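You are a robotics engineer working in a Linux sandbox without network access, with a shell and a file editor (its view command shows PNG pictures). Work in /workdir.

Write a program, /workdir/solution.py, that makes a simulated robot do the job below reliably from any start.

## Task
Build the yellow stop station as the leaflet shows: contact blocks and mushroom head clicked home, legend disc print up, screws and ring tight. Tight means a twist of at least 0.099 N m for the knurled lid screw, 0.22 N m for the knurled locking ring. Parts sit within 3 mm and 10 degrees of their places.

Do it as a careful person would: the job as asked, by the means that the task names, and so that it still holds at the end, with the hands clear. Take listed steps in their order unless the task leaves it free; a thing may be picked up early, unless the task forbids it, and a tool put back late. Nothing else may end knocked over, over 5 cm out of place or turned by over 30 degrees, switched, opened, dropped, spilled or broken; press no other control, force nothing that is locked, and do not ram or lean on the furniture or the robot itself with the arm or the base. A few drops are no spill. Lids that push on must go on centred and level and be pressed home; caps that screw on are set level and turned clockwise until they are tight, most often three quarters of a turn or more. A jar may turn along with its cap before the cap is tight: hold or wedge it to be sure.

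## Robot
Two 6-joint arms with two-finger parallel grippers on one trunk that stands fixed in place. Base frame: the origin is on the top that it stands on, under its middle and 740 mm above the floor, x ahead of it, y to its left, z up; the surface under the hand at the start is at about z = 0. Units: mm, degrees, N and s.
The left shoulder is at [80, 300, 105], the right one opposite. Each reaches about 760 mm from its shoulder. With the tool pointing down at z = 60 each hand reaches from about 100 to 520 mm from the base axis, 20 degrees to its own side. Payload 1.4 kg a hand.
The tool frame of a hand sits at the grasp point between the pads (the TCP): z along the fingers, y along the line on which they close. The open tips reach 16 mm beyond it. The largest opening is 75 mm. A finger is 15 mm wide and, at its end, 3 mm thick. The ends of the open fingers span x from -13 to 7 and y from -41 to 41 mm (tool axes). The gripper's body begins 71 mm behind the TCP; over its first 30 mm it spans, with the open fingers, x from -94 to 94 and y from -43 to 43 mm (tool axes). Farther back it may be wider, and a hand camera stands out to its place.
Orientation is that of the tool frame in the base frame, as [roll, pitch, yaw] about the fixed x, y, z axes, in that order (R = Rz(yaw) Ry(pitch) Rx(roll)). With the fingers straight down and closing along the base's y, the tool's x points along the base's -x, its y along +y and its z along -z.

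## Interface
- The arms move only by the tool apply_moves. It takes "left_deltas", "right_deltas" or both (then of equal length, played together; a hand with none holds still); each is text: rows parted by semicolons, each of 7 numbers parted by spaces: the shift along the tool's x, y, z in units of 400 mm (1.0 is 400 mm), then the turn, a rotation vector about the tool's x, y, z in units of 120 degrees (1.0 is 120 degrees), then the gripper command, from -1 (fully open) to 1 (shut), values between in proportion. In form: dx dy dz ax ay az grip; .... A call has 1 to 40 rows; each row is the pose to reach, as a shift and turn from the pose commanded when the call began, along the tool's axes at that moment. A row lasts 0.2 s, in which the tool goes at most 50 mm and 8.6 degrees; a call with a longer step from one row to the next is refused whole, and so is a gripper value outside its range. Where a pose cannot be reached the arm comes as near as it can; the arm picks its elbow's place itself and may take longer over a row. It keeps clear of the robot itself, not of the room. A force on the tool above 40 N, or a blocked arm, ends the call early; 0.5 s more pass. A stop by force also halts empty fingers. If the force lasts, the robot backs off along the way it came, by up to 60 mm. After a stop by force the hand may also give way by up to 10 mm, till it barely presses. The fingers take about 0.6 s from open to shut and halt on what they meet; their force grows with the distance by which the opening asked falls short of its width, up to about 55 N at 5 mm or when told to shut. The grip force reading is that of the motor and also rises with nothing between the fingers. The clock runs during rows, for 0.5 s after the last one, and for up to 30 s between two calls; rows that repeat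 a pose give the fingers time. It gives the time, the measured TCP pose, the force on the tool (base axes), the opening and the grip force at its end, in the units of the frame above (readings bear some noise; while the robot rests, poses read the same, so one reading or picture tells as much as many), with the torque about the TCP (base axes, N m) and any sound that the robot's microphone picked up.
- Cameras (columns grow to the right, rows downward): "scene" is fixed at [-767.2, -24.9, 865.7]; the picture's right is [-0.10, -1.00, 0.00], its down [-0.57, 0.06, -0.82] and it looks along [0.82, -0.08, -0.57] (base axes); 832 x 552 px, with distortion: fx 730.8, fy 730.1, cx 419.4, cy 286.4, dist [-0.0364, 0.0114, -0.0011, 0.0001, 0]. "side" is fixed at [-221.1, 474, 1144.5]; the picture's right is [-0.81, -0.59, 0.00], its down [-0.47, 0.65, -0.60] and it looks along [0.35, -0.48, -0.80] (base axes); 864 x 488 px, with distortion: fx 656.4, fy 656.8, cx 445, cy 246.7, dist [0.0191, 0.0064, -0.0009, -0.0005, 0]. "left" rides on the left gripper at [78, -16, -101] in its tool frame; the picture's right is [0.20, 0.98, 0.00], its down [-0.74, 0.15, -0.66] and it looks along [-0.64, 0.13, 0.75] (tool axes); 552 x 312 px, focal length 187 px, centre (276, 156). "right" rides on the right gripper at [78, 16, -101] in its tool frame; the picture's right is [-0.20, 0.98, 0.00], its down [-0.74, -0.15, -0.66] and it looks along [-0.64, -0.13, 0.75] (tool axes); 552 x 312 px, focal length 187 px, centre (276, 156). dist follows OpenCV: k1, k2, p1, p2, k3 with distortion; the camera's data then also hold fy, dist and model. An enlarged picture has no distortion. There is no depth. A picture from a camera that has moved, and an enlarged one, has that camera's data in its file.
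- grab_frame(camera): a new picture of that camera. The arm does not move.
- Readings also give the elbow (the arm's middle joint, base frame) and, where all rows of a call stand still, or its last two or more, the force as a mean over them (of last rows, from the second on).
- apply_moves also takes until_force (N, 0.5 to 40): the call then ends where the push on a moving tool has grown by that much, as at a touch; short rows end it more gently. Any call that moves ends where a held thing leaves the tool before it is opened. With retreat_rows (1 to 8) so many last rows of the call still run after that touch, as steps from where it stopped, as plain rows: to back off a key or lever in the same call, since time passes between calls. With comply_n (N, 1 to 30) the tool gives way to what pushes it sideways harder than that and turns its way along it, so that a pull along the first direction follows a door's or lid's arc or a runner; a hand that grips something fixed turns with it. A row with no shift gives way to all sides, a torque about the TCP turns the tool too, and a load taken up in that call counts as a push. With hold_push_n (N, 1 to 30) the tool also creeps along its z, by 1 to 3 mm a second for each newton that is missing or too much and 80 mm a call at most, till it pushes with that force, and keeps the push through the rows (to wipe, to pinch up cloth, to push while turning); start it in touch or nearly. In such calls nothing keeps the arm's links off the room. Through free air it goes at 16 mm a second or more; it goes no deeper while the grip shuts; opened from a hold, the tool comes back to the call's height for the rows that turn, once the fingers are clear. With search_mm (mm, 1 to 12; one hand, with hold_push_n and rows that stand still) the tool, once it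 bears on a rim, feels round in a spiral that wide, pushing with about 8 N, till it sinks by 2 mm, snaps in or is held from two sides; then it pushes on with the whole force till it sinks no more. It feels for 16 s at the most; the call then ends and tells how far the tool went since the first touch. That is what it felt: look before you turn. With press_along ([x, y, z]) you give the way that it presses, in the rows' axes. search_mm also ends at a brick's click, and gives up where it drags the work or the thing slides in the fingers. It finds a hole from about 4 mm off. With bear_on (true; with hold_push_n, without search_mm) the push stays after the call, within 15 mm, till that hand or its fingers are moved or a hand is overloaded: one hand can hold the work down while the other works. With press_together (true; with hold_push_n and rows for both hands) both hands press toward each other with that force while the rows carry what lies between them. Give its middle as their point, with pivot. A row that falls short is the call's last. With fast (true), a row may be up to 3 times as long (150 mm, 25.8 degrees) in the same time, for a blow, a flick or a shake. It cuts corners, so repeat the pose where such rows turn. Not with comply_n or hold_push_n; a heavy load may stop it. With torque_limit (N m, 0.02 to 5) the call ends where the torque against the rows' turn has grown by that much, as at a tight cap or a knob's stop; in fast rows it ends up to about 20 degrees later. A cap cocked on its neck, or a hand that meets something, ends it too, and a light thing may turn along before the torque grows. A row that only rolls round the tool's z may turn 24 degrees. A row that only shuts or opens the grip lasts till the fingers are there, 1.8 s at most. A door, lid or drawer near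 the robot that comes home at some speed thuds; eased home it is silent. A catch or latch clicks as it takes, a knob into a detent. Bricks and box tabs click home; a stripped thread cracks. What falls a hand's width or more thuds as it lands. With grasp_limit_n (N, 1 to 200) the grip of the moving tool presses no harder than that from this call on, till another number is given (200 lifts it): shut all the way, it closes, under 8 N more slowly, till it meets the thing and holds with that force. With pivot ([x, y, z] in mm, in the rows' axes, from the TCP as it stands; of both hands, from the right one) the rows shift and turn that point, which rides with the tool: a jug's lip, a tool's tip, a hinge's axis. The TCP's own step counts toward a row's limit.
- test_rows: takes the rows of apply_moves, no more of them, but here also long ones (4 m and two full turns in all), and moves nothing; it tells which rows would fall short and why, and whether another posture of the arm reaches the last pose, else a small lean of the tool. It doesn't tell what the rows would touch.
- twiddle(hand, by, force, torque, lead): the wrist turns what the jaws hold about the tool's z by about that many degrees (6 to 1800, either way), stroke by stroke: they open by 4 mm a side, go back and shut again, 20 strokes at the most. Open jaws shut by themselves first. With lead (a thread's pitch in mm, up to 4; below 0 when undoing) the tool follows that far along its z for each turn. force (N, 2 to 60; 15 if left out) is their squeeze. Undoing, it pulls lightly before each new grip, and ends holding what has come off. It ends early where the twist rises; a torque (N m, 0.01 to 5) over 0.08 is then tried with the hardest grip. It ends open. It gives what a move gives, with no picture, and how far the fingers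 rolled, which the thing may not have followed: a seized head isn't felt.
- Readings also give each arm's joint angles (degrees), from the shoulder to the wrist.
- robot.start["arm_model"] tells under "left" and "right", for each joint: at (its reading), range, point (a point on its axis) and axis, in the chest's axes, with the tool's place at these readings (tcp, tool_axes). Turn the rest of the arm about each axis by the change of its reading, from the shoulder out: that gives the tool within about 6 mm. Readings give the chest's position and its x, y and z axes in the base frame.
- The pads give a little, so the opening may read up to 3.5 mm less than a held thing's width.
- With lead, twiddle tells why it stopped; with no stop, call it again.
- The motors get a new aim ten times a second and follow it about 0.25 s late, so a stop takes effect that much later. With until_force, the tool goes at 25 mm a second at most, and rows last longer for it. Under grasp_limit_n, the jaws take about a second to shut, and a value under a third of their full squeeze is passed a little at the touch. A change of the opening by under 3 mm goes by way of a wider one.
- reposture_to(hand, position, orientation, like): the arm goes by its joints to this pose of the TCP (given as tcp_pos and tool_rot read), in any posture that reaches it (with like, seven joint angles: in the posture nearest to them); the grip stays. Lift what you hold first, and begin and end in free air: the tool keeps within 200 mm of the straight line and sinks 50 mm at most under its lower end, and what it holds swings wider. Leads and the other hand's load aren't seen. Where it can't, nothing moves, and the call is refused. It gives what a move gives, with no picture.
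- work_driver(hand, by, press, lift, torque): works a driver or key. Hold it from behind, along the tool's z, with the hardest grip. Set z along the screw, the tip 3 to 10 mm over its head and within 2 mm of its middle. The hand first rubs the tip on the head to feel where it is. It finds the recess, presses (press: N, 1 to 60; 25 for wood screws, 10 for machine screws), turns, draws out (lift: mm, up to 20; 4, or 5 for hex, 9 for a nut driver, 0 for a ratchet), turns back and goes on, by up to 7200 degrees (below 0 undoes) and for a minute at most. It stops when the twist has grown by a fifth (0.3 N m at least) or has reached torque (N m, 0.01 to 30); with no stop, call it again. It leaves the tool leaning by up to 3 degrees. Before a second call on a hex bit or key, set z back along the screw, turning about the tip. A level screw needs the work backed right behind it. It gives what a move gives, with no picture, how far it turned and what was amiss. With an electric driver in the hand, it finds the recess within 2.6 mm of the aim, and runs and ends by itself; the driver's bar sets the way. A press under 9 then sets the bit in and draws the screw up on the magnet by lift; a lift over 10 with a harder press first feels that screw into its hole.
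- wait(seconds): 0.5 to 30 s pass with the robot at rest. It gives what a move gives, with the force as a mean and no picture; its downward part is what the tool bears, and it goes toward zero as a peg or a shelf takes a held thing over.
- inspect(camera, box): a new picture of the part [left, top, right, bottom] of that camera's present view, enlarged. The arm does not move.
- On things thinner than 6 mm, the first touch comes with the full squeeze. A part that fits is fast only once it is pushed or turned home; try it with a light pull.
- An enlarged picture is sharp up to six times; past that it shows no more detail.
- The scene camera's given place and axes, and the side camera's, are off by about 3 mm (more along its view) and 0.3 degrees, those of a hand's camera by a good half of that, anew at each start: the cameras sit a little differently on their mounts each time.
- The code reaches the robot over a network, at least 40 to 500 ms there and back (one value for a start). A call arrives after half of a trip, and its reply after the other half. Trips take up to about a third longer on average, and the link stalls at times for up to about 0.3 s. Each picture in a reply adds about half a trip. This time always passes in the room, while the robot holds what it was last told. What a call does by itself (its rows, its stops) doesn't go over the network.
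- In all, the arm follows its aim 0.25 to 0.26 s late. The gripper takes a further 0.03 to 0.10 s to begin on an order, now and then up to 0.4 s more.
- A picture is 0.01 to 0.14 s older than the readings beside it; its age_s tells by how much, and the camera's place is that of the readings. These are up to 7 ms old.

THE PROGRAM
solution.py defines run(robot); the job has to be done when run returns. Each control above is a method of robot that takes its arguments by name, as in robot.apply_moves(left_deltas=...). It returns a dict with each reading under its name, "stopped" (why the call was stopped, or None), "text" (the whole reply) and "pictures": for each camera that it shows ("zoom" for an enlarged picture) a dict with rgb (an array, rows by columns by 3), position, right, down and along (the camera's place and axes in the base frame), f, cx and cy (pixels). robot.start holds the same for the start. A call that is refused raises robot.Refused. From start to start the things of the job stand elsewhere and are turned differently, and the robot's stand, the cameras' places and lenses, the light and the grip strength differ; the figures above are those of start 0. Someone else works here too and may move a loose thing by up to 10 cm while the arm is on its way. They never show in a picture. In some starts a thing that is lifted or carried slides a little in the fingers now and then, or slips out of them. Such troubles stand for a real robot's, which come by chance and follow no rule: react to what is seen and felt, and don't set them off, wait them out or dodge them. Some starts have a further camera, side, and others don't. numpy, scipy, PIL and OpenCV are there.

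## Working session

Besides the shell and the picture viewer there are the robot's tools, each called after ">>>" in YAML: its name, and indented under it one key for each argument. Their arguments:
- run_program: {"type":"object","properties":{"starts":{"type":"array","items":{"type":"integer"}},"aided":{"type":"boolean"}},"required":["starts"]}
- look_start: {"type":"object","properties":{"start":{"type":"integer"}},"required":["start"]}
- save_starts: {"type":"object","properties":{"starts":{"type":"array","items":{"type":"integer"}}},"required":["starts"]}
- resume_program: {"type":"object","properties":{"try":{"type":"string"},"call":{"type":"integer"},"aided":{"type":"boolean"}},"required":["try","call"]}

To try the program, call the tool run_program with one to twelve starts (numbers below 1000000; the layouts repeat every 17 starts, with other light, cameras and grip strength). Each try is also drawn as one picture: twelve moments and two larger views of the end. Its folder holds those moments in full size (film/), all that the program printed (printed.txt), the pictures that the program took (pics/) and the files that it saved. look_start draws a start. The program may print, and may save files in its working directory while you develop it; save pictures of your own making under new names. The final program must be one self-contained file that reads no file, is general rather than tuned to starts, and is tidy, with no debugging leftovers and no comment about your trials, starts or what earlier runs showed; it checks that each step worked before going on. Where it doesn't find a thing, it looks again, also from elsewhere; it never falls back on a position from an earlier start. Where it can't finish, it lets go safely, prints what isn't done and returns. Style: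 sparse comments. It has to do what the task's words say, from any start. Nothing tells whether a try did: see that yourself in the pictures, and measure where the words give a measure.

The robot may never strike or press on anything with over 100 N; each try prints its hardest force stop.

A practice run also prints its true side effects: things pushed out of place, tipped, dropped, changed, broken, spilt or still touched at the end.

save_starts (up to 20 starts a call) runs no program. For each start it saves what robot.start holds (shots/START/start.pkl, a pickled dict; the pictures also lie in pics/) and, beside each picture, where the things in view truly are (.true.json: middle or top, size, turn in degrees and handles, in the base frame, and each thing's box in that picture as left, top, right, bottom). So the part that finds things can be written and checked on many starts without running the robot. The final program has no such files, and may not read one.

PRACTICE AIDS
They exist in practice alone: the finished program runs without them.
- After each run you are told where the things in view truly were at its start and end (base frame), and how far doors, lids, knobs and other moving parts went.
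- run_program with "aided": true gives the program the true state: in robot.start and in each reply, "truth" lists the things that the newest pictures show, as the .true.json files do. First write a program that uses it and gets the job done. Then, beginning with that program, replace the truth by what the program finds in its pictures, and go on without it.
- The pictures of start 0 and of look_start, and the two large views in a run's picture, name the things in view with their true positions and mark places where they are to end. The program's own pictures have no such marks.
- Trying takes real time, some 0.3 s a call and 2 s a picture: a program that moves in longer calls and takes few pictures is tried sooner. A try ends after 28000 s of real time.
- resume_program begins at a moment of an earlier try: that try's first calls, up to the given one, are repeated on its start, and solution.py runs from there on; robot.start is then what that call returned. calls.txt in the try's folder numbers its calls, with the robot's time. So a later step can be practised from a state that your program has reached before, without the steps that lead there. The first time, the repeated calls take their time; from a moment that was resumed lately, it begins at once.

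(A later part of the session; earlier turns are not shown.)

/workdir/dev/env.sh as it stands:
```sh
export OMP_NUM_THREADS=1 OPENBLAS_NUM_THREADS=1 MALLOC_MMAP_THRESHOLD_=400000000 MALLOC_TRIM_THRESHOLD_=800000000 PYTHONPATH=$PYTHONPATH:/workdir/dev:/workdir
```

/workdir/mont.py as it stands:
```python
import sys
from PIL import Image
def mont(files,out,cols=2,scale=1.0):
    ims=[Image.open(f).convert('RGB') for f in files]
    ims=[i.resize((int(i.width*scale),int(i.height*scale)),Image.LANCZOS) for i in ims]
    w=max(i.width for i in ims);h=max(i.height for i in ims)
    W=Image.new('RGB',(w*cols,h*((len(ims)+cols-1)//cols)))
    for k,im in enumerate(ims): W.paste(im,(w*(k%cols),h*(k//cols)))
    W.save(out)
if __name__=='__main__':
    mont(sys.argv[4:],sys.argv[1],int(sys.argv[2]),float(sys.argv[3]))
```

```bash
cd /workdir && cut -c1-190 $(ls -d runs/*_start1107 | tail -1)/log.txt | grep -v ' rec ' | sed 's/\[[^]]*\] ERR/ERR/'
```

```text
mount [-0.99  2.14 -2.07  0.2  -0.   -0.18] [0.29 0.25 0.23 0.1  0.12 0.12]
offsets [-0.14 -0.22  0.04  1.09 -1.33  0.78] [0.24 0.19 0.27 0.26 0.12 0.2 ]
stand [ 4.73 -4.18 -3.49] [3.61 3.16 1.15]
sag [0.17] [0.11]
  plan screw [ 244.48 -145.61    7.7 ] right total 12.1 via table lean 12 w 15.4 0 None tilt -0.00 up [-1. -0. -0.] 
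  fit001 right screw ok s=0.92 z=0.9 len=112 ERR  -0.4  -0.7  -0.3 tilt 90.0/90 DEPTH 162 +1.2 +-1.4
  fit002 right screw ok s=0.89 z=0.6 len=107 ERR  -0.4  -0.7  -0.3 tilt 90.0/90 DEPTH 134 -0.3 +-0.8
  at grasp [ 0.21 -0.17 -0.5 ]
  shut 14.7 15.4 54.9
  fit003 right screw(held) ok s=0.84 z=0.9 len=88 ERR  -0.2  -2.3  -0.5 tilt 89.3/90 DEPTH 126 +0.6 +-0.8
  target table [220.81 -84.81   7.7 ] up [-1.  0.  0.] 11.8 rest 11.3
  fit004 right screw(held) ok s=0.89 z=0.5 len=80 ERR  -0.0   0.3   0.4 tilt 89.8/91 DEPTH 126 +0.5 +-0.8
  fit005 right screw ok s=0.90 z=0.5 len=112 ERR   0.3   1.7  -0.3 tilt 90.0/90 DEPTH 163 -1.3 +-1.4
  plan screw [221.39 -84.56   7.69] right total 6.1 direct lean -35 w 15.4 0 None tilt -0.00 up [-1. -0. -0.] 
  fit006 right screw ok s=0.91 z=0.9 len=126 ERR  -1.1  -1.2  -0.3 tilt 90.0/90 DEPTH 179 +0.2 +-1.6
  fit007 right screw ok s=0.86 z=1.2 len=125 ERR  -1.3  -0.9  -0.3 tilt 90.0/90 DEPTH 151 -2.8 +-0.9
  at grasp [ 0.2  -0.13  2.09]
  at grasp [0.33 0.15 2.12]
  at grasp [0.25 0.25 2.12]
  shut 14.8 15.4 55.3
  fit008 right screw(held) ok s=0.90 z=1.1 len=104 ERR  -1.8  -1.6   1.2 tilt 90.6/90 DEPTH 141 -0.7 +-0.9
  target 1 4.7
  fit009 right base ok LOOSE s=0.74 z=0.6 len=324 ERR  -2.9  -1.9  -0.4 tilt 0.3/0 DEPTH 149 -0.0 +-0.7
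  fit010 right screw(held) ok s=0.81 z=0.4 len=101 ERR   1.2  -2.0  -0.9 tilt 0.5/1 DEPTH 141 +1.4 +-1.8
  fit011 right base ok s=0.73 z=0.9 len=335 ERR  -2.6  -2.1  -0.3 tilt 0.2/0 DEPTH 150 -0.1 +-0.7
  fit012 right screw(held) ok s=0.82 z=0.3 len=100 ERR   1.3  -2.6  -0.7 tilt 1.0/0 DEPTH 141 +1.0 +-1.6
  fit013 right base ok s=0.70 z=0.7 len=338 ERR  -2.7  -1.7  -0.4 tilt 0.2/0 DEPTH 147 +0.0 +-0.7
  fit014 right screw(held) ok s=0.81 z=0.3 len=101 ERR   1.0  -1.8  -0.8 tilt 0.2/1 DEPTH 141 +0.6 +-1.5
  miss [-0.03 -1.21 38.57 -0.03 -0.04 -0.33]
  fit015 right base ok s=0.70 z=0.7 len=340 ERR  -2.7  -2.0  -0.3 tilt 0.2/0 DEPTH 147 +0.0 +-0.7
  fit016 right screw(held) ok s=0.78 z=0.3 len=101 ERR   1.1  -2.4  -0.7 tilt 0.4/1 DEPTH 141 -0.2 +-1.6
  miss [ 0.12 -0.13 36.57  0.18  0.2   0.12]
  fit017 right base ok LOOSE s=0.67 z=1.4 len=360 ERR  -3.1  -1.3  -0.3 tilt 0.1/0 DEPTH 143 -0.0 +-0.7
  fit018 right screw(held) ok s=0.79 z=0.3 len=91 ERR   0.8  -1.0  -0.4 tilt 0.2/2 DEPTH 141 +3.0 +-2.6
  lowered 27.6 [ 1.54 -1.14 30.91  0.16 -0.01  0.63] False
  fit019 right base ok s=0.69 z=1.2 len=340 ERR  -3.7  -2.4  -0.5 tilt 0.1/0 DEPTH 148 -0.1 +-0.7
  fit020 right screw(held) ok s=0.81 z=0.2 len=101 ERR   0.6  -1.9  -0.2 tilt 0.3/2 DEPTH 141 +1.5 +-2.2
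  miss [ 0.7   0.63 39.22 -0.19 -0.27  0.  ]
  fit021 right base ok s=0.69 z=1.0 len=338 ERR  -3.4  -2.8  -0.4 tilt 0.0/0 DEPTH 148 +0.2 +-0.7
  fit022 right screw(held) ok s=0.79 z=0.2 len=100 ERR   0.8  -3.1  -0.4 tilt 0.4/2 DEPTH 141 +1.1 +-2.0
  miss [-0.55  1.03 37.03  0.14  0.37 -0.  ]
  fit023 right base ok s=0.69 z=0.9 len=352 ERR  -2.7  -2.4  -0.5 tilt 0.1/0 DEPTH 143 +0.6 +-0.7
  fit024 right screw(held) ok s=0.81 z=0.2 len=92 ERR   1.6  -2.7   0.4 tilt 1.2/3 DEPTH 141 +2.9 +-2.5
  lowered 27.6 [ 1.85 -1.72 31.87 -0.54 -0.89 -0.17] False
  fit025 right base ok s=0.68 z=0.9 len=342 ERR  -2.3  -2.1  -0.5 tilt 0.2/0 DEPTH 149 +0.3 +-0.7
  fit026 right screw(held) ok s=0.81 z=0.2 len=101 ERR   1.3  -2.4  -0.4 tilt 0.3/2 DEPTH 141 +0.0 +-1.5
  miss [-1.28  0.86 38.08 -0.15 -0.06 -0.15]
  fit027 right base ok s=0.71 z=0.6 len=348 ERR  -2.0  -2.3  -0.6 tilt 0.3/0 DEPTH 143 +0.3 +-0.7
  fit028 right screw(held) ok s=0.81 z=0.2 len=88 ERR   1.9  -2.6  -0.0 tilt 1.2/3 DEPTH 142 +3.2 +-2.6
  lowered 27.6 [ 1.9  -1.68 28.5  -0.66 -0.67 -0.08] False
  fit029 right base ok s=0.71 z=1.2 len=378 ERR  -2.3  -1.7  -0.7 tilt 0.3/0 DEPTH 140 -0.2 +-0.6
  fit030 right screw(held) ok s=0.89 z=0.3 len=64 ERR   1.5  -1.6  -0.5 tilt 1.5/4 DEPTH 142 +3.1 +-2.5
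  lowered 14 [ 2.51 -2.05 17.12 -0.7  -1.03 -0.29] False
  fit031 right base ok s=0.68 z=0.9 len=344 ERR  -2.2  -2.1  -0.7 tilt 0.4/0 DEPTH 150 +0.2 +-0.7
  fit032 right screw(held) ok s=0.78 z=0.2 len=100 ERR   0.9  -2.4  -0.3 tilt 0.3/2 DEPTH 142 +0.9 +-1.8
  miss [-1.24  2.56 36.33  0.5   0.23  0.14]
  fit033 right base ok s=0.71 z=0.8 len=340 ERR  -2.0  -2.1  -0.6 tilt 0.4/0 DEPTH 149 +0.3 +-0.7
  fit034 right screw(held) ok s=0.77 z=0.1 len=100 ERR   1.5  -2.4  -0.6 tilt 0.2/2 DEPTH 142 -0.8 +-1.5
  miss [-1.08  0.73 36.98  0.19  0.19 -0.04]
  fit035 right base ok s=0.67 z=1.0 len=341 ERR  -2.0  -1.8  -0.7 tilt 0.5/0 DEPTH 143 -0.1 +-0.7
  fit036 right screw(held) ok s=0.82 z=0.1 len=89 ERR   1.5  -2.1  -0.3 tilt 1.6/4 DEPTH 142 +2.0 +-2.6
  lowered 27.6 [ 1.92 -1.55 30.31 -0.71 -0.87 -0.05] False
  fit037 right base ok s=0.70 z=1.1 len=379 ERR  -2.2  -1.4  -0.7 tilt 0.5/0 DEPTH 140 -0.2 +-0.6
  fit038 right screw(held) ok s=0.88 z=0.3 len=64 ERR   1.6  -1.2  -0.0 tilt 1.5/4 DEPTH 142 +2.8 +-2.5
  lowered 14 [ 2.74 -2.03 17.59 -0.72 -0.77 -0.09] False
  fit039 right base ok s=0.68 z=1.0 len=352 ERR  -2.2  -1.8  -0.8 tilt 0.5/0 DEPTH 150 +0.2 +-0.7
  fit040 right screw(held) ok s=0.75 z=0.2 len=100 ERR   1.0  -2.2  -0.7 tilt 0.3/2 DEPTH 142 +0.8 +-1.6
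  miss [-0.24  2.77 37.    0.31  0.16  0.31]
  fit041 right base ok s=0.69 z=0.6 len=349 ERR  -2.1  -1.8  -0.8 tilt 0.6/0 DEPTH 149 +0.2 +-0.7
  fit042 right screw(held) ok s=0.80 z=0.1 len=100 ERR   1.3  -2.6  -0.7 tilt 0.3/2 DEPTH 142 +0.4 +-1.9
  miss [-1.04  1.73 36.01  0.26  0.17 -0.09]
  fit043 right base ok s=0.67 z=0.6 len=353 ERR  -2.1  -1.8  -0.8 tilt 0.6/0 DEPTH 143 -0.1 +-0.7
  fit044 right screw(held) ok s=0.85 z=0.1 len=88 ERR   1.8  -1.9  -0.2 tilt 1.7/4 DEPTH 142 +2.3 +-2.6
  lowered 27.6 [ 2.3  -1.81 29.45 -0.8  -0.82 -0.04] False
  fit045 right base ok s=0.75 z=0.5 len=365 ERR  -2.2  -1.7  -0.8 tilt 0.6/0 DEPTH 139 -0.3 +-0.6
  fit046 right screw(held) ok s=0.88 z=0.2 len=64 ERR   1.8  -1.5  -0.6 tilt 1.7/4 DEPTH 142 +2.8 +-2.6
  lowered 14 [ 2.92 -2.32 16.13 -0.76 -0.86 -0.1 ] False
TROUBLE the screw doesn't go in t=578
  fit047 right ring ok s=0.79 z=2.2 len=139 ERR  -1.4  -3.5  -0.0 tilt 0.0/0 DEPTH 494 +0.0 +-3.8
failed the screw doesn't go in
mount [-0.92  2.2  -2.19  0.23 -0.01 -0.18] [0.28 0.24 0.21 0.1  0.12 0.12]
offsets [-0.19 -0.21  0.02  1.06 -1.38  0.67] [0.22 0.17 0.24 0.24 0.11 0.19]
stand [ 3.06 -4.33 -3.6 ] [2.   1.83 1.04]
sag [0.23] [0.09]
  fit048 right fingers ok s=0.96 z=0.2 len=182 [ 0.06  0.01  0.31 -0.    0.02 -0.  ]  
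75.2 [0.46 0.15 0.37 0.1  0.1  0.1 ]
  fit049 right fingers ok s=0.96 z=0.3 len=205 [-0.34 -0.02  0.9   0.01  0.02  0.  ]  
40.3 [0.46 0.13 0.41 0.1  0.1  0.1 ]
  fit050 right fingers ok s=0.94 z=0.6 len=206 [ 1.24  0.34 -1.89  0.01 -0.   -0.02]  
19.8 [0.5  0.13 0.53 0.1  0.1  0.1 ]
```

```bash
cd /workdir && for d in runs/03[0-6]_start*; do awk -v d=$d '/plan screw/{p=$0; sub(/.*(direct|via table)/,"",p); p=substr(p,1,22)} /plan (red|green|grom|lid|ring|legend|mush)/{p=""} /at grasp/{g=$0} /shut/{if(p!="" && p ~ /lean -[234]/) print d, p, g; } /lowered 14/{ if (p!="") print "                                     ", $0}' $d/log.txt | cut -c1-110 | head -8; done 2>/dev/null | head -120
```

```text
runs/033_start1069  lean -25 w 15.4 0 (0,   at grasp [ 0.55 -1.02  2.67]
runs/033_start1086  lean -25 w 15.4 0 (0,   at grasp [-0.53 -0.24 -0.07]
runs/034_start1052  lean -25 w 3.4 4.0 (0   at grasp [-0.35  0.02  0.13]
runs/036_start1107  lean -35 w 15.4 0 Non   at grasp [0.03 0.09 2.47]
runs/036_start1107  lean -35 w 15.4 0 Non   at grasp [0.52 0.59 1.6 ]
                                        lowered 14 [ 2.53 -2.   15.64 -0.38 -0.3   1.18] False
                                        lowered 14 [ 3.52 -1.63 16.93 -0.66 -1.12  0.03] False
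runs/036_start1107  lean -35 w 15.4 0 Non   at grasp [-0.31  0.38 -0.46]
                                        lowered 14 [ 1.94 -1.57 14.95 -0.33 -0.49  0.08] False
runs/036_start1107  lean -35 w 15.4 0 Non   at grasp [ 0.17  0.38 -0.61]
                                        lowered 14 [ 1.2  -1.2  13.77  0.16 -0.31 -0.1 ] False
runs/036_start1113  lean -35 w 15.4 0 Non   at grasp [-0.97  0.05 -0.78]
                                        lowered 14 [ 0.69 -0.36 15.81 -0.61  0.36 -1.14] False
runs/036_start1113  lean -35 w 15.4 0 Non   at grasp [-0.14 -0.91  0.69]
                                        lowered 14 [ 1.76 -0.28 15.54  0.22  0.41 -0.12] False
runs/036_start1114  lean -35 w 15.4 0 Non   at grasp [ 0.04  0.52 -0.15]
                                        lowered 14 [-0.25 -1.95 16.2  -0.37  0.17  0.37] False
runs/036_start1114  lean -35 w 15.4 0 Non   at grasp [-0.27 -0.39  1.08]
runs/036_start1114  lean -35 w 15.4 0 Non   at grasp [-0.99  0.04  0.56]
runs/036_start1114  lean -35 w 15.4 0 Non   at grasp [-0.58 -0.76  0.49]
runs/036_start1116  lean -35 w 15.4 0 Non   at grasp [-0.32 -1.27 -1.01]
                                        lowered 14 [-0.19 -0.35 12.28  0.47 -0.09  0.18] False
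runs/036_start1116  lean -35 w 15.4 0 Non   at grasp [-0.4   0.31 -0.86]
                                        lowered 14 [-0.14  0.56 13.15 -1.31  0.78  0.16] False
runs/036_start1119  lean -35 w 15.4 0 Non   at grasp [ 0.55  0.23 -0.31]
                                        lowered 14 [ 0.53 -1.05 14.38 -0.27  0.22 -0.25] False
runs/036_start1119  lean -35 w 15.4 0 Non   at grasp [-0.52  0.45 -0.64]
                                        lowered 14 [ 1.09 -0.73 13.83 -0.1  -0.23  0.09] False
runs/036_start1120  lean -35 w 15.4 0 Non   at grasp [0.53 0.41 2.1 ]
                                        lowered 14 [-1.57 -2.31 15.48 -0.65  0.4   0.09] False
runs/036_start1120  lean -25 w 3.4 4.0 (0   at grasp [ 1.43  0.58 -0.84]
runs/036_start1120  lean -35 w 15.4 0 Non   at grasp [1.44 0.58 1.27]
                                        lowered 14 [-0.7  -0.85 15.1  -0.55  0.26  0.06] False
runs/036_start1121  lean -35 w 15.4 0 Non   at grasp [ 0.33 -0.06 -0.03]
                                        lowered 14 [ 0.61 -0.68 14.53  0.13  0.26 -0.3 ] False
runs/036_start1121  lean -35 w 15.4 0 Non   at grasp [ 0.3  -0.03  0.24]
                                        lowered 14 [ 0.13 -0.27 13.99 -0.09 -0.09  0.01] False
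```

```bash
cd /workdir && awk '/DONE screw/{f=1} f' runs/036_start1114/log.txt | grep 'miss\|lowered\|TROUBLE\|plan\|target\|DONE\|LOOSE\|BAD' | cut -c1-130 | head -50
```

```text
CHECKPOINT 528 DONE screw t=909
  plan screw [ 152.11 -199.57    7.77] left total 14.0 via table lean 22 w 15.4 0 None tilt 0.00 up [-1.  0.  0.] 
  fit263 left screw ok LOOSE s=0.90 z=1.5 len=102 [-3.05 -2.14  3.18 -0.16 -0.12 -0.05]
  target table [209.72 -82.6    7.7 ] up [-1.  0.  0.] 13.2 rest 12.6
  plan screw [210.64 -84.81   7.73] left total 7.2 direct lean -35 w 15.4 0 None tilt -0.00 up [-1. -0.  0.] 
  target 0 5.5
  fit273 left screw(held) ok LOOSE s=0.69 z=0.8 len=103 [ 2.48  0.21 -0.13  0.68  0.5   0.  ]
  fit276 left base ok LOOSE s=0.72 z=1.3 len=381 [-0.41 -0.59 -0.17 -0.75  0.2   0.15]
  miss [ 0.44 -0.31 38.12  1.04 -0.41 -0.04]
  lowered 27.6 [-0.12 -3.67 30.96 -0.71  0.2   0.08] False
  miss [-0.14  1.27 38.33  0.1  -0.28 -0.06]
  lowered 27.6 [-0.98 -4.16 33.4  -1.45  0.25  0.1 ] False
  miss [ 0.77  0.7  35.85  0.05 -0.36 -0.09]
  lowered 27.6 [-1.14 -4.04 33.92 -1.36  0.33  0.03] False
  miss [ 0.25  2.66 37.24  0.34  0.04 -0.25]
  miss [ 1.28 -0.03 38.68 -0.03  0.06  0.1 ]
  miss [ 0.44  1.28 36.46  0.3  -0.13  0.08]
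  lowered 27.6 [-2.88 -4.84 35.13 -1.7   1.06 -0.4 ] False
  miss [ 2.07  1.45 36.65  0.12 -0.19 -0.05]
  miss [ 1.5   0.72 37.23  0.04 -0.19 -0.07]
  lowered 27.6 [ 0.17 -4.1  30.46 -1.46  0.12  0.29] False
TROUBLE the screw doesn't go in t=1053
  target 0 6.8
  fit303 left screw(held) ok LOOSE s=0.89 z=0.7 len=99 [ 0.84  0.37  0.45 -1.9  -4.23  0.  ]
  miss [-1.   -0.85 38.95 -0.57  0.49 -0.16]
  miss [ 0.5   1.03 35.08  0.64  0.18  0.19]
  miss [ 0.04  0.57 37.63  0.08  0.13  0.02]
  lowered 27.6 [-3.1  -6.75 33.25 -1.22  0.37 -0.28] False
  miss [ 0.44  1.78 36.68  0.47 -0.14 -0.22]
  miss [ 1.28  0.66 39.04 -0.37  0.03  0.04]
  lowered 27.6 [-0.9  -4.97 35.14 -1.48  0.46  0.02] False
  miss [ 0.7   0.89 38.05 -0.08  0.04  0.  ]
  lowered 27.6 [-2.43 -6.51 34.02 -1.64  0.67 -0.24] False
  miss [ 0.12  1.01 39.76 -0.4   0.18 -0.18]
  miss [ 0.02  0.57 37.28 -0.15  0.11  0.02]
  miss [ 1.48  1.49 35.19  0.39 -0.22 -0.18]
  lowered 27.6 [-0.7  -5.16 35.29 -1.6   0.46 -0.05] False
  miss [-0.07  0.72 37.39 -0.08  0.06 -0.19]
  miss [ 1.91  1.23 36.38  0.23 -0.12  0.06]
  miss [ 1.62  0.65 38.67 -0.31  0.03 -0.01]
  lowered 27.6 [-3.4  -6.34 32.52 -1.47  0.86 -0.28] False
TROUBLE the screw doesn't go in t=1129
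  target 0 5.3
  fit341 left screw(held) ok LOOSE s=0.89 z=0.6 len=104 [-0.45 -0.16 -0.59  1.01  4.32  0.  ]
  miss [ 1.17 -0.51 37.76 -0.23 -0.34  0.08]
  miss [ 0.23  0.03 37.53  0.01 -0.07 -0.22]
  lowered 27.6 [-2.73 -5.69 35.31 -1.84  1.09  0.59] False
  miss [-0.17  0.87 38.02  0.01  0.36  0.08]
  miss [ 0.71  0.72 37.49 -0.   -0.   -0.07]
  lowered 27.6 [ 1.58 -3.66 30.98 -1.49 -0.05  0.75] False
```

```bash
cd /workdir && for d in runs/036_start*; do grep '(held)' $d/log.txt | grep 'LOOSE\|BAD' | sed "s/^/${d: -4}/" | cut -c1-120 | head -14; done; for d in runs/036_start*; do echo $d $(grep -c '(held)' $d/log.txt); done
```

```text
1107  fit028 right red block(held) ok LOOSE s=0.77 z=0.8 len=186 [-1.96 -0.18  1.04 -0.66  0.47 -1.  ]
1107  fit032 right red block(held) ok LOOSE s=0.78 z=0.4 len=164 [ 0.05  0.17  1.05  0.3  -0.91  0.56]
1107  fit042 right green block(held) ok LOOSE s=0.76 z=0.6 len=185 [-0.76  1.37  0.37  1.95  0.01  1.62]
1107  fit046 right green block(held) ok LOOSE s=0.77 z=0.9 len=126 [ 2.3   0.18  0.61  0.18 -3.48  1.36]
1107  fit052 right green block(held) ok LOOSE s=0.77 z=0.3 len=114 [ 0.73 -0.55 -0.39 -0.68 -0.5  -0.65]
1107  fit060 right green block(held) ok LOOSE s=0.78 z=0.2 len=110 [-0.33 -0.35  0.22 -0.63  0.14 -0.37]
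1107  fit068 right green block(held) ok LOOSE s=0.77 z=0.4 len=119 [ 0.32  0.87 -0.25  1.44 -0.11  1.32]
1107  fit080 right green block(held) ok LOOSE s=0.79 z=2.0 len=182 [-5.6   0.09  1.85 -0.75  5.17 -0.51]
1107  fit084 right green block(held) ok LOOSE s=0.79 z=1.1 len=119 [ 2.99  0.7  -0.38  1.45 -2.94  2.11]
1107  fit113 right grommet(held) ok LOOSE s=0.91 z=0.9 len=65 [-1.22  0.28 -0.62  1.02  6.04  1.06]
1107  fit132 right grommet(held) ok LOOSE s=0.82 z=0.6 len=85 [-1.22  0.32  0.74  0.42  2.98  0.67]
1107  fit149 right lid(held) ok LOOSE s=0.83 z=0.3 len=373 [ 0.81 -0.17 -0.04 -0.39 -0.3   0.18]
1107  fit466 right mushroom head(held) ok LOOSE s=0.89 z=0.4 len=103 [ 0.45 -0.18 -0.3  -1.16 -3.02 -0.  ]
1111  fit115 left grommet(held) ok LOOSE s=0.80 z=0.7 len=104 [ 2.12  0.14  0.57 -0.8  -0.72 -0.04]
1111  fit125 left grommet(held) ok LOOSE s=0.70 z=0.1 len=105 [ 0.02 -0.09 -0.01 -0.18  0.06  0.99]
1113  fit032 left red block(held) ok LOOSE s=0.82 z=0.7 len=185 [-1.44  0.04  1.51  0.75 -0.54  0.91]
1113  fit066 left grommet(held) ok LOOSE s=0.94 z=0.9 len=79 [ 0.54  0.09 -2.56  0.16  2.04 -0.03]
1113  fit101 left grommet(held) ok LOOSE s=0.92 z=0.6 len=77 [ 1.09  0.17 -1.3   0.09 -1.05 -0.13]
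1114  fit026 left red block(held) ok LOOSE s=0.80 z=1.0 len=189 [ 2.55 -0.07  1.54 -0.7  -0.78  0.56]
1114  fit030 left red block(held) ok LOOSE s=0.81 z=0.3 len=164 [-0.57 -0.16  0.43 -0.08  0.68  0.87]
1114  fit043 left green block(held) ok LOOSE s=0.81 z=1.1 len=112 [-3.01  0.32  0.02  0.36  3.66 -0.83]
1114  fit069 left green block(held) ok LOOSE s=0.76 z=1.7 len=179 [ 4.63  0.4   0.31  0.48 -5.96  0.16]
1114  fit073 left green block(held) ok LOOSE s=0.76 z=1.3 len=119 [-3.47 -0.61  0.36 -0.98  4.9   0.36]
1114  fit103 left green block(held) ok LOOSE s=0.76 z=1.6 len=183 [ 4.32  0.56  0.18  0.88 -6.05 -0.2 ]
1114  fit107 left green block(held) ok LOOSE s=0.79 z=1.2 len=113 [-3.2  -0.66  0.19 -0.89  4.16  0.24]
1114  fit138 left green block(held) ok LOOSE s=0.85 z=1.4 len=181 [ 3.67 -0.73 -0.11 -1.03 -5.63  1.81]
1114  fit144 left green block(held) ok LOOSE s=0.79 z=0.6 len=176 [ 1.56  0.78  0.41  1.01 -1.26 -1.09]
1114  fit146 left green block(held) ok LOOSE s=0.77 z=0.5 len=184 [-1.26  0.71  0.09  0.91  1.85 -0.59]
1114  fit195 left grommet(held) ok LOOSE s=0.80 z=0.6 len=85 [-1.42 -0.26  0.96 -0.37  2.2  -0.39]
1114  fit212 left lid(held) ok LOOSE s=0.74 z=0.3 len=365 [ 0.61  0.67  0.45  0.33 -0.04 -0.53]
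1114  fit273 left screw(held) ok LOOSE s=0.69 z=0.8 len=103 [ 2.48  0.21 -0.13  0.68  0.5   0.  ]
1114  fit303 left screw(held) ok LOOSE s=0.89 z=0.7 len=99 [ 0.84  0.37  0.45 -1.9  -4.23  0.  ]
1116  fit153 right screw(held) ok LOOSE s=0.85 z=0.5 len=96 [-0.33  0.28 -0.34 -1.19  3.5  -0.  ]
1119  fit108 right lid(held) ok LOOSE s=0.88 z=0.4 len=364 [-0.17 -0.94  0.2  -1.61  0.11 -0.44]
1120  fit028 right red block(held) ok LOOSE s=0.86 z=0.4 len=177 [-0.55 -0.59  0.07 -0.98  0.07 -2.67]
1120  fit154 right screw(held) ok LOOSE s=0.81 z=0.4 len=111 [ 0.    0.07 -0.35  0.63  2.7   0.  ]
1121  fit030 right red block(held) ok LOOSE s=0.87 z=0.6 len=182 [ 1.52 -0.4   0.7  -0.28 -0.64  0.42]
runs/036_start1107 190
runs/036_start1111 67
runs/036_start1113 83
runs/036_start1114 262
runs/036_start1116 69
runs/036_start1119 70
runs/036_start1120 69
runs/036_start1121 77
```

```bash
cd /workdir && . dev/env.sh && F=runs/036_start1114/fits; python3 mont.py /tmp/m.png 2 1.4 $F/041.jpg $F/043.jpg $F/067.jpg $F/069.jpg $F/024.jpg $F/026.jpg; grep 'fit0[2-4][0-9] \|miss\|lowered\|press\|SOUND' runs/036_start1114/log.txt | sed -n 1,45p | cut -c1-150
```

```text
  fit020 scene holder ok s=0.48 z=0.8 len=316 [-0.21  0.9   1.23 -0.06  0.05 -0.61]
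  fit021 left holder ok s=0.76 z=0.9 len=305 [-0.85  1.75  0.67  0.02 -0.23 -0.5 ]
  fit022 left red block ok s=0.90 z=2.5 len=189 [-2.1   0.46  2.01  0.03  0.19  0.11]
  fit023 left red block ok s=0.83 z=2.5 len=193 [ 0.28 -0.03  1.61  0.11  0.33  0.03]
  fit024 left red block(held) ok s=0.88 z=1.1 len=182 [ 0.33 -0.19  0.42 -0.19  0.6   0.09]
  fit025 left base ok s=0.91 z=1.6 len=622 [-0.01  0.95 -0.97  0.25  0.01 -0.1 ]
  fit026 left red block(held) ok LOOSE s=0.80 z=1.0 len=189 [ 2.55 -0.07  1.54 -0.7  -0.78  0.56]
  fit027 left base ok s=0.92 z=0.7 len=609 [ 0.15 -0.17 -0.2   0.06  0.08  0.02]
  fit028 left red block(held) ok s=0.77 z=0.3 len=185 [ 0.06  0.03  0.14  0.02  0.09 -0.  ]
  fit029 left base ok s=0.89 z=1.5 len=389 [-1.24  0.55  0.18  0.06 -0.02 -0.14]
  fit030 left red block(held) ok LOOSE s=0.81 z=0.3 len=164 [-0.57 -0.16  0.43 -0.08  0.68  0.87]
  miss [ 0.33 -0.81  9.03  0.09  0.82  0.74]
  fit031 left base ok s=0.90 z=0.6 len=389 [ 0.31 -0.14 -0.13  0.05 -0.02  0.04]
  fit032 left red block(held) ok s=0.82 z=0.2 len=162 [-0.02 -0.01 -0.03  0.01 -0.09 -0.06]
  miss [-0.37 -0.45  9.51  0.02  0.06  0.26]
  SOUND left 101.6 ['heard: snap']
  press 14 F [-0.08, 0.6, 13.37] z 55.3 ['heard: snap']
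  fit033 left base ok s=0.88 z=1.2 len=376 [-0.61  0.52 -0.28  0.06 -0.03 -0.13]
  fit034 left red block(held) ok s=0.79 z=0.5 len=134 [-0.1  -0.01 -0.03  0.01  0.06 -0.17]
  lowered 0 [ 1.2  -0.35  1.5  -0.04 -0.35  0.12] True
  SOUND left 104.9 ['heard: pop']
  fit035 left green block ok s=0.93 z=0.6 len=191 [ 0.58  0.47 -0.33 -0.08  0.   -0.14]
  fit036 left green block ok s=0.88 z=1.0 len=191 [-0.62  0.26  0.14 -0.08 -0.   -0.21]
  fit037 left green block(held) ok s=0.87 z=1.3 len=180 [-0.97 -0.11 -0.01 -0.12  0.06 -0.44]
  fit038 left base ok s=0.85 z=1.2 len=724 [ 0.13  0.4  -0.77  0.07  0.11 -0.06]
  fit039 left green block(held) ok s=0.71 z=1.0 len=181 [ 0.08  0.   -0.08 -0.02 -0.02 -0.  ]
  fit040 left base ok s=0.86 z=0.8 len=706 [-0.5   0.12 -0.03  0.02  0.11 -0.06]
  fit041 left green block(held) ok s=0.72 z=1.0 len=180 [ 0.13  0.    0.   -0.03 -0.15  0.02]
  fit042 left base ok s=0.84 z=0.5 len=568 [-0.34  0.23  0.09  0.03 -0.   -0.01]
  fit043 left green block(held) ok LOOSE s=0.81 z=1.1 len=112 [-3.01  0.32  0.02  0.36  3.66 -0.83]
  miss [-2.81 -0.66  9.71  0.27  3.76 -0.74]
  fit044 left base ok s=0.84 z=1.3 len=574 [-0.92  0.35  0.18  0.01  0.02 -0.11]
  fit045 left green block(held) ok s=0.82 z=0.4 len=111 [-0.46  0.08 -0.09  0.18  0.54 -0.22]
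  miss [ 0.44 -0.66  9.64  0.12  0.73 -0.32]
  SOUND left 149.3 ['heard: snap']
  press 14 F [1.75, -0.24, 13.01] z 55.9 ['heard: snap']
  fit046 left base ok s=0.86 z=0.7 len=551 [ 0.18  0.24 -0.12  0.02 -0.01  0.02]
  fit047 left green block(held) ok s=0.77 z=0.6 len=109 [-0.47  0.05 -0.02  0.08  0.62 -0.01]
  lowered 0 [-3.51  0.54  0.23  0.29  1.48 -0.27] True
  SOUND left 152.5 ['heard: pop']
  fit048 left base ok s=0.84 z=1.1 len=561 [-0.04 -0.43  0.11 -0.05  0.04  0.04]
  fit049 left green block(held) ok s=0.70 z=0.5 len=124 [-0.08  0.14  0.07  0.18  0.21 -0.13]
  miss [1.54 0.57 9.8  0.39 0.27 0.19]
  miss [ 0.86 -0.76 11.56 -0.02 -0.   -0.  ]
  press 14 F [0.89, -1.37, 15.53] z 62.7 []
```

View /tmp/m.png

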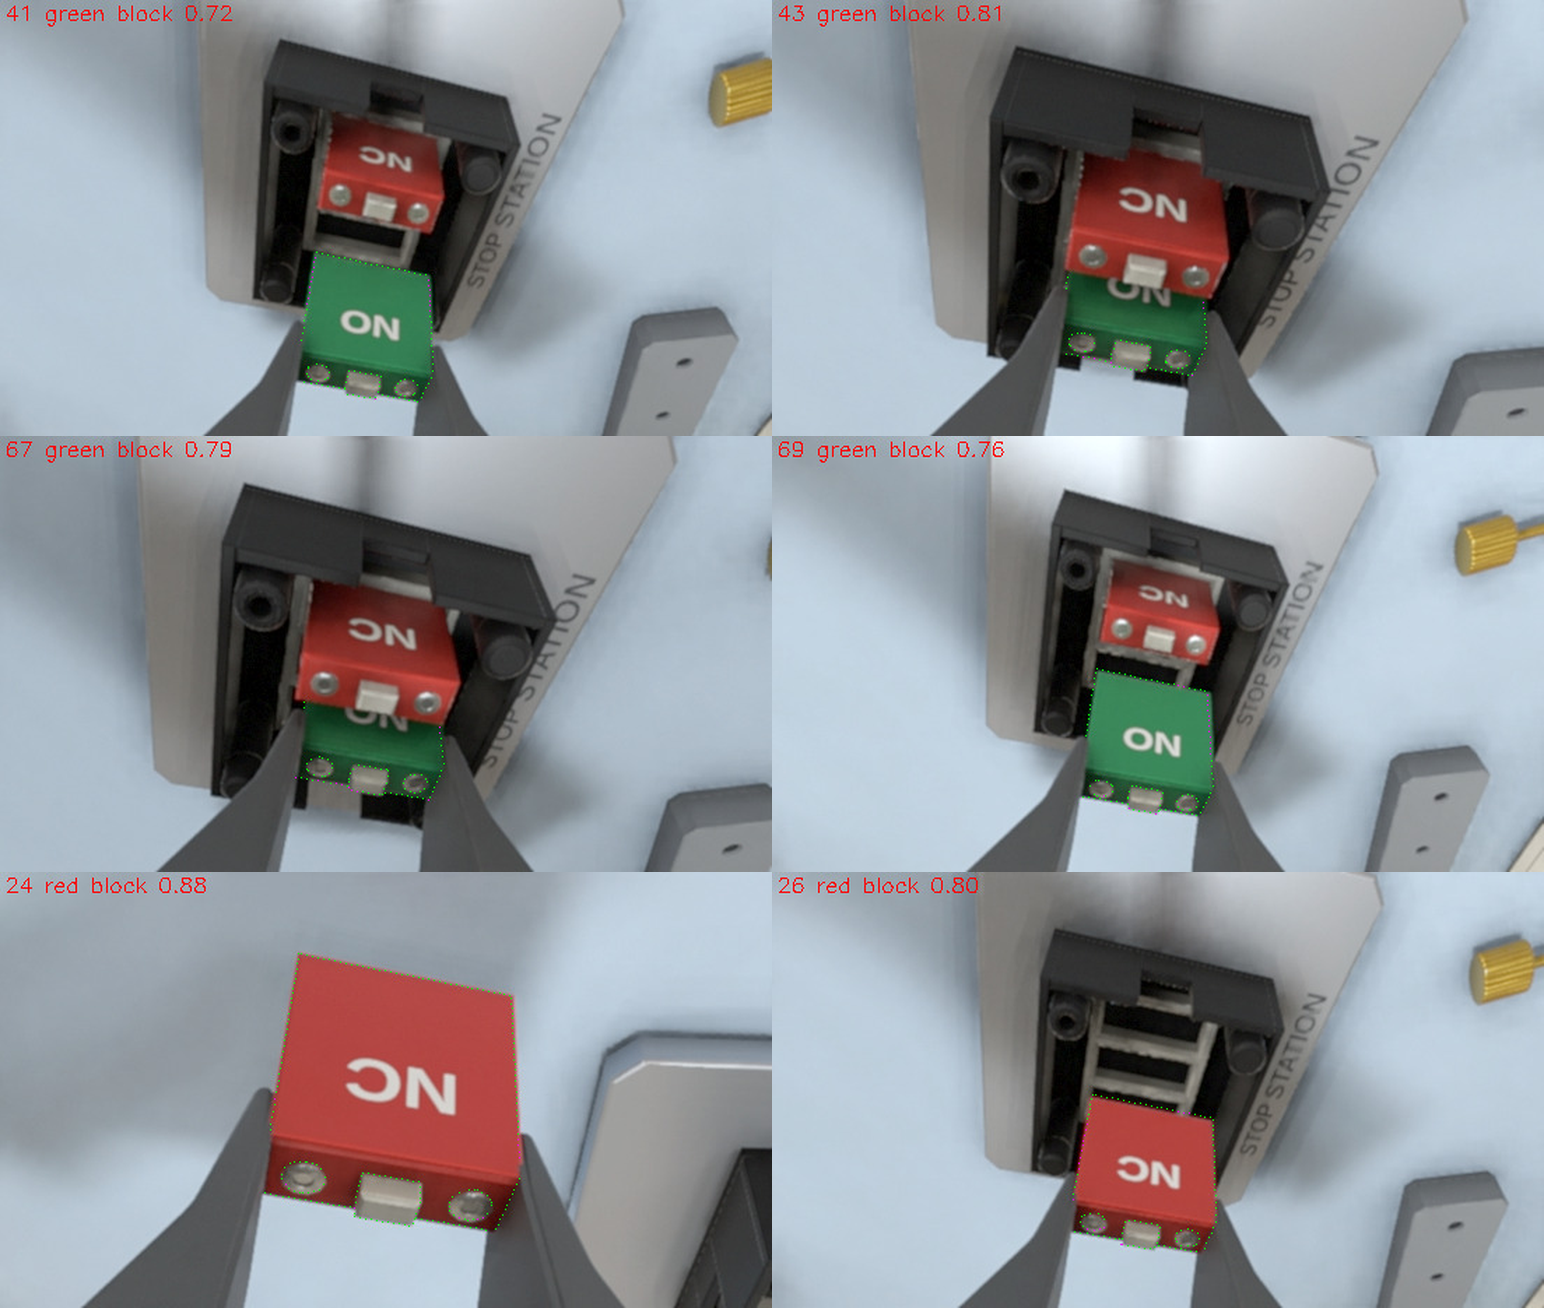

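```bash
cd /workdir && grep 'plan\|target\|TROUBLE\|DONE\|SOUND\|lowered\|height\|STOP' runs/036_start1111/log.txt | cut -c1-150 | head -50; grep -n -B12 -A3 'STOP' runs/036_start1116/log.txt | grep -v ' rec ' | cut -c1-170 | grep -v 'stops so' | grep -v 'right 1[0-9][0-9][0-9]\.' | head -60
```

```text
  plan red block [ 166.89 -301.09   -0.  ] right total 13.2 via table lean -35 w 33.6 0 None tilt -0.00 up [-0.  0.  1.] 
  target table [ 228. -260.    0.] up [0. 0. 1.] 10.7 rest 9.2
  plan red block [ 226.96 -259.82   -0.03] right total 4.3 direct lean 12 w 33.6 0 None tilt 0.00 up [-0.  0.  1.] 
  target 0 4.1
  SOUND right 176.3 ['heard: snap']
  lowered 0 [-0.22  0.    0.22 -0.35 -0.14  0.02] True
CHECKPOINT 103 DONE red block t=187
  plan green block [ 124.92 -217.2    -0.  ] right total 13.6 via table lean -35 w 33.6 0.4 None tilt -0.00 up [-0. -0.  1.] 
  target table [ 228. -260.    0.] up [0. 0. 1.] 10.6 rest 9.2
  plan green block [ 227.01 -259.94   -0.02] right total 3.6 direct lean 12 w 33.6 0 None tilt 0.00 up [ 0. -0.  1.] 
  target 0 3.5
  SOUND right 292.7 ['heard: snap']
  lowered 0 [-0.15 -0.08  0.07 -0.2  -0.02 -0.09] True
CHECKPOINT 148 DONE green block t=300
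  plan red block [139.27 -11.93  -0.  ] right total 4.4 direct lean 12 w 33.6 0 None tilt 0.00 up [-0.  0.  1.] 
  target 0 3.9
  SOUND right 363.7 ['heard: snap']
  lowered 0 [-0.14 -0.07 -0.25 -0.05 -0.02 -0.08] True
CHECKPOINT 178 DONE red block t=370
  plan grommet [ 426.26 -131.6     0.  ] right total 3.4 direct lean 12 w 21 0 None tilt -0.00 up [ 0. -0.  1.] 
  target 1 3.3
  lowered 11.5 [-0.84 -1.84 17.3  -0.58  0.3  -0.14] False
  lowered 11.5 [-0.7   0.18 11.26 -0.19  0.13  0.19] False
  height grommet 0.81 [ 0.3  -0.23  1.08  0.5   0.54 -0.18]
  height grommet 0.84 [ 0.32 -0.17  1.11  0.45  0.63 -0.15]
CHECKPOINT 212 DONE grommet t=438
  plan grommet [71.03 40.37  0.  ] left total 12.0 via table lean 46 w 21 0 None tilt 0.00 up [ 0. -0.  1.] 
  plan grommet [71.03 40.33  0.  ] left total 10.8 direct lean 40 w 21 0 None tilt 0.00 up [ 0. -0.  1.] 
  target 0 9.4
  SOUND left 532.5 ['heard: pop']
  lowered 11.5 [-4.51  1.11 16.44  0.52  1.38  0.09] False
  lowered 11.5 [-2.67 -0.86 15.54  0.4   1.33  0.16] False
  lowered 11.5 [-2.72  0.81 16.28  0.12  1.11  1.16] False
  lowered 11.5 [-2.43  0.12 15.67  0.57  1.26  0.06] False
  lowered 11.5 [-2.67 -0.45 14.9   0.36  1.34  0.44] False
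TROUBLE the grommet doesn't go in t=600
  target 0 10.9
  lowered 11.5 [-2.93  0.68 12.2   0.2   1.03  0.13] False
  lowered 11.5 [-2.75  0.09 16.98  0.21  1.3   0.2 ] False
  lowered 11.5 [-2.8   0.1  14.74  0.38  1.16  0.12] False
  lowered 11.5 [-2.8  -0.1  16.14  0.37  1.19  0.44] False
  lowered 11.5 [-2.59  0.66 16.67  0.41  1.05  0.05] False
TROUBLE the grommet doesn't go in t=687
  target 0 10.9
  lowered 11.5 [-2.91 -0.38 13.74  0.05  0.59  0.35] False
  height grommet 0.43 [-0.56 -0.14  4.55 -1.57  0.25 -0.39]
  height grommet 0.45 [-0.59 -0.23  4.55 -1.69  0.23 -0.45]
  height grommet 0.38 [-0.73 -0.87  8.66  1.32 -0.16 -0.54]
  height grommet 0.39 [-0.72  0.86 10.64 -0.9   0.97  0.37]
  height grommet 0.36 [ 0.3   0.39  0.05 -0.64  0.04  0.71]
244-  strokes [(0, 82, 82.0), (6, 80, 71.0), (12, 78, 60.0), (18, 76, 49.0), (24, 71, 35.0), (30, 67, 22.0)]
245-  fit126 right base ok s=0.94 z=0.8 len=381 [-0.96 -0.47  0.14 -0.17 -0.02  0.13]
246-  stroke 243 True 14.8 [-0.09, 0.19, 0.09] t=411
247-  fit127 right base ok s=0.92 z=1.2 len=285 [-1.64  0.24  0.09 -0.02  0.21 -0.03]
248-  stroke 486 True 14.8 [0.05, -0.19, 0.05] t=423
249-  fit128 right base ok s=0.90 z=1.4 len=284 [-1.53  0.78  0.17 -0.01  0.19  0.02]
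250-  stroke 729 True 14.6 [-0.09, -0.04, 0.07] t=436
251-  fit129 right base ok s=0.92 z=0.9 len=286 [-0.97  0.29  0.22 -0.01  0.14 -0.09]
252-  stroke 972 True 15.1 [-0.19, -0.02, 0.1] t=447
253-  fit130 right base ok s=0.92 z=0.8 len=283 [-0.81 -0.04 -0.07 -0.05  0.12 -0.1 ]
254-  stroke 1215 True 14.6 [0.05, -0.16, 0.08] t=460
255-  fit131 right base ok s=0.92 z=0.4 len=278 [-0.3   0.1  -0.07 -0.03  0.08 -0.07]
256:  STOP right 473.0 stopped in row 15 (right hand): the torque grew by the amount asked; the commanded pose is now the measured one [] [-1.6, 0.4, -0.6]
257-  stroke 1458 False 14.7 [0.11, 0.07, -0.02] t=473
258-  fit132 right base ok s=0.93 z=0.7 len=285 [-0.71  0.16  0.03 -0.01  0.1  -0.  ]
259-  wring [-0.01  0.09  0.12  0.21  0.16  0.07  0.14  0.16  0.16  0.28  0.25] z 91.7
--
307-  strokes [(0, 83, 83.0), (6, 80, 71.0), (12, 77, 59.0), (18, 75, 48.0), (24, 73, 37.0), (30, 69, 24.0)]
308-  fit158 right base ok s=0.85 z=1.0 len=389 [ 0.62  0.8  -0.14  0.15 -0.12  0.11]
309-  stroke 246 True 14.6 [-0.02, 0.05, 0.09] t=615
310-  fit159 right base ok s=0.79 z=1.8 len=470 [-2.29  0.01 -0.2   0.09  0.14  0.05]
311-  stroke 492 True 14.7 [-0.13, 0.04, 0.05] t=629
312-  fit160 right base ok s=0.80 z=0.9 len=461 [-0.82  0.   -0.3   0.09  0.04  0.07]
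313-  stroke 738 True 14.7 [0.13, -0.16, 0.07] t=642
314-  fit161 right base ok s=0.81 z=1.0 len=463 [-0.77  0.52 -0.27  0.12  0.05  0.1 ]
315-  stroke 984 True 14.8 [-0.01, 0.2, 0.05] t=655
316-  fit162 right base ok s=0.83 z=0.6 len=464 [-0.15  0.38 -0.25  0.1   0.02  0.11]
317-  stroke 1230 True 14.9 [-0.1, -0.02, 0.09] t=667
318-  fit163 right base ok s=0.82 z=1.0 len=465 [-0.42  0.74 -0.36  0.12  0.02  0.14]
319:  STOP right 679.7 stopped in row 15 (right hand): the torque grew by the amount asked; the commanded pose is now the measured one [] [-1.7, 0.8, 0.4]
320-  stroke 1458 False 14.4 [0.16, 0.1, -0.11] t=680
321-  fit164 right base ok s=0.85 z=0.7 len=465 [-0.59  0.5  -0.05  0.06  0.04  0.09]
322-  wring [0.02 0.25 0.19 0.21 0.23] z 92.8
323-  fit165 right base ok s=0.84 z=2.3 len=374 [ 2.01  1.12 -0.11  0.18 -0.22  0.13]
324-    best_of screw [0.84 0.92 0.93 0.94 0.3  0.3  0.28 0.31 0.31 0.24 0.16 0.15 0.14 0.13 0.12]
325-  fit166 right screw ok s=0.92 z=1.1 len=64 [-0.24  0.35  0.42 -0.47  0.64 -0.06]
326-  height screw 0.92 [ 0.38  0.49  2.93  0.79  0.09 -0.06]
327-CHECKPOINT 412 DONE screw t=698
328-  plan legend disc [ 611.61 -304.89   30.01] right total 5.4 direct lean 22 w 56.6 0 None tilt -0.00 up [ 0. -0.  1.] 
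330-  fit167 right legend disc ok LOOSE s=0.92 z=1.0 len=165 [ 3.88 -0.46  1.27 -0.03 -0.24 -0.01]
331-  fit168 right legend disc ok LOOSE s=0.88 z=0.8 len=157 [ 2.33 -0.12  1.25 -0.08 -0.02 -0.08]
332-  fit169 right legend disc ok LOOSE s=0.89 z=1.1 len=159 [ 4.09 -0.88  1.36 -0.05  0.07 -0.09]
333:  STOP right 712.9 stopped in row 4 (right hand): the force on the tool passed its limit at 40 N (the readings are from after the stop); the commanded pose is now the
334-  fit170 right legend disc ok LOOSE s=0.72 z=4.0 len=150 [ 7.9   1.79  7.73  0.23 -0.78 -0.  ]
335-TROUBLE a pose is out of reach t=713
--
369-  fit178 right legend disc ok s=0.83 z=3.0 len=161 [ 0.85 -0.    0.45 -0.01 -0.   -0.02]
371-  fit179 right legend disc ok LOOSE s=0.90 z=0.8 len=161 [ 2.5   1.42 -0.43 -0.06  0.24 -0.08]
373-  at grasp [-0.07 -0.16 -1.57]
375-  at grasp [-2.01 -0.21 -5.38]
377-  at grasp [-0.94 -0.29 -5.67]
380-  shut 55.1 56.6 53.8
381:  STOP right 756.5 stopped in row 11 (right hand): the force on the tool passed its limit at 40 N (the readings are from after the stop); the commanded pose is now th
382-  fit180 right legend disc(held) ok s=0.87 z=1.7 len=147 [-0.12 -0.12  0.71  0.25 -2.48  0.  ]
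383-  target 0 4.1
--
491-  stroke 1701 True 30.7 [0.09, 0.07, 0.12] t=915
494-  fit213 right base ok s=0.74 z=0.3 len=428 [-0.16 -0.23  0.05  0.    0.03 -0.06]
497-  stroke 1944 True 31.0 [0.01, -0.36, 0.08] t=928
500-  fit214 right base ok s=0.73 z=0.4 len=439 [-0.13 -0.27  0.03 -0.    0.02 -0.07]
```

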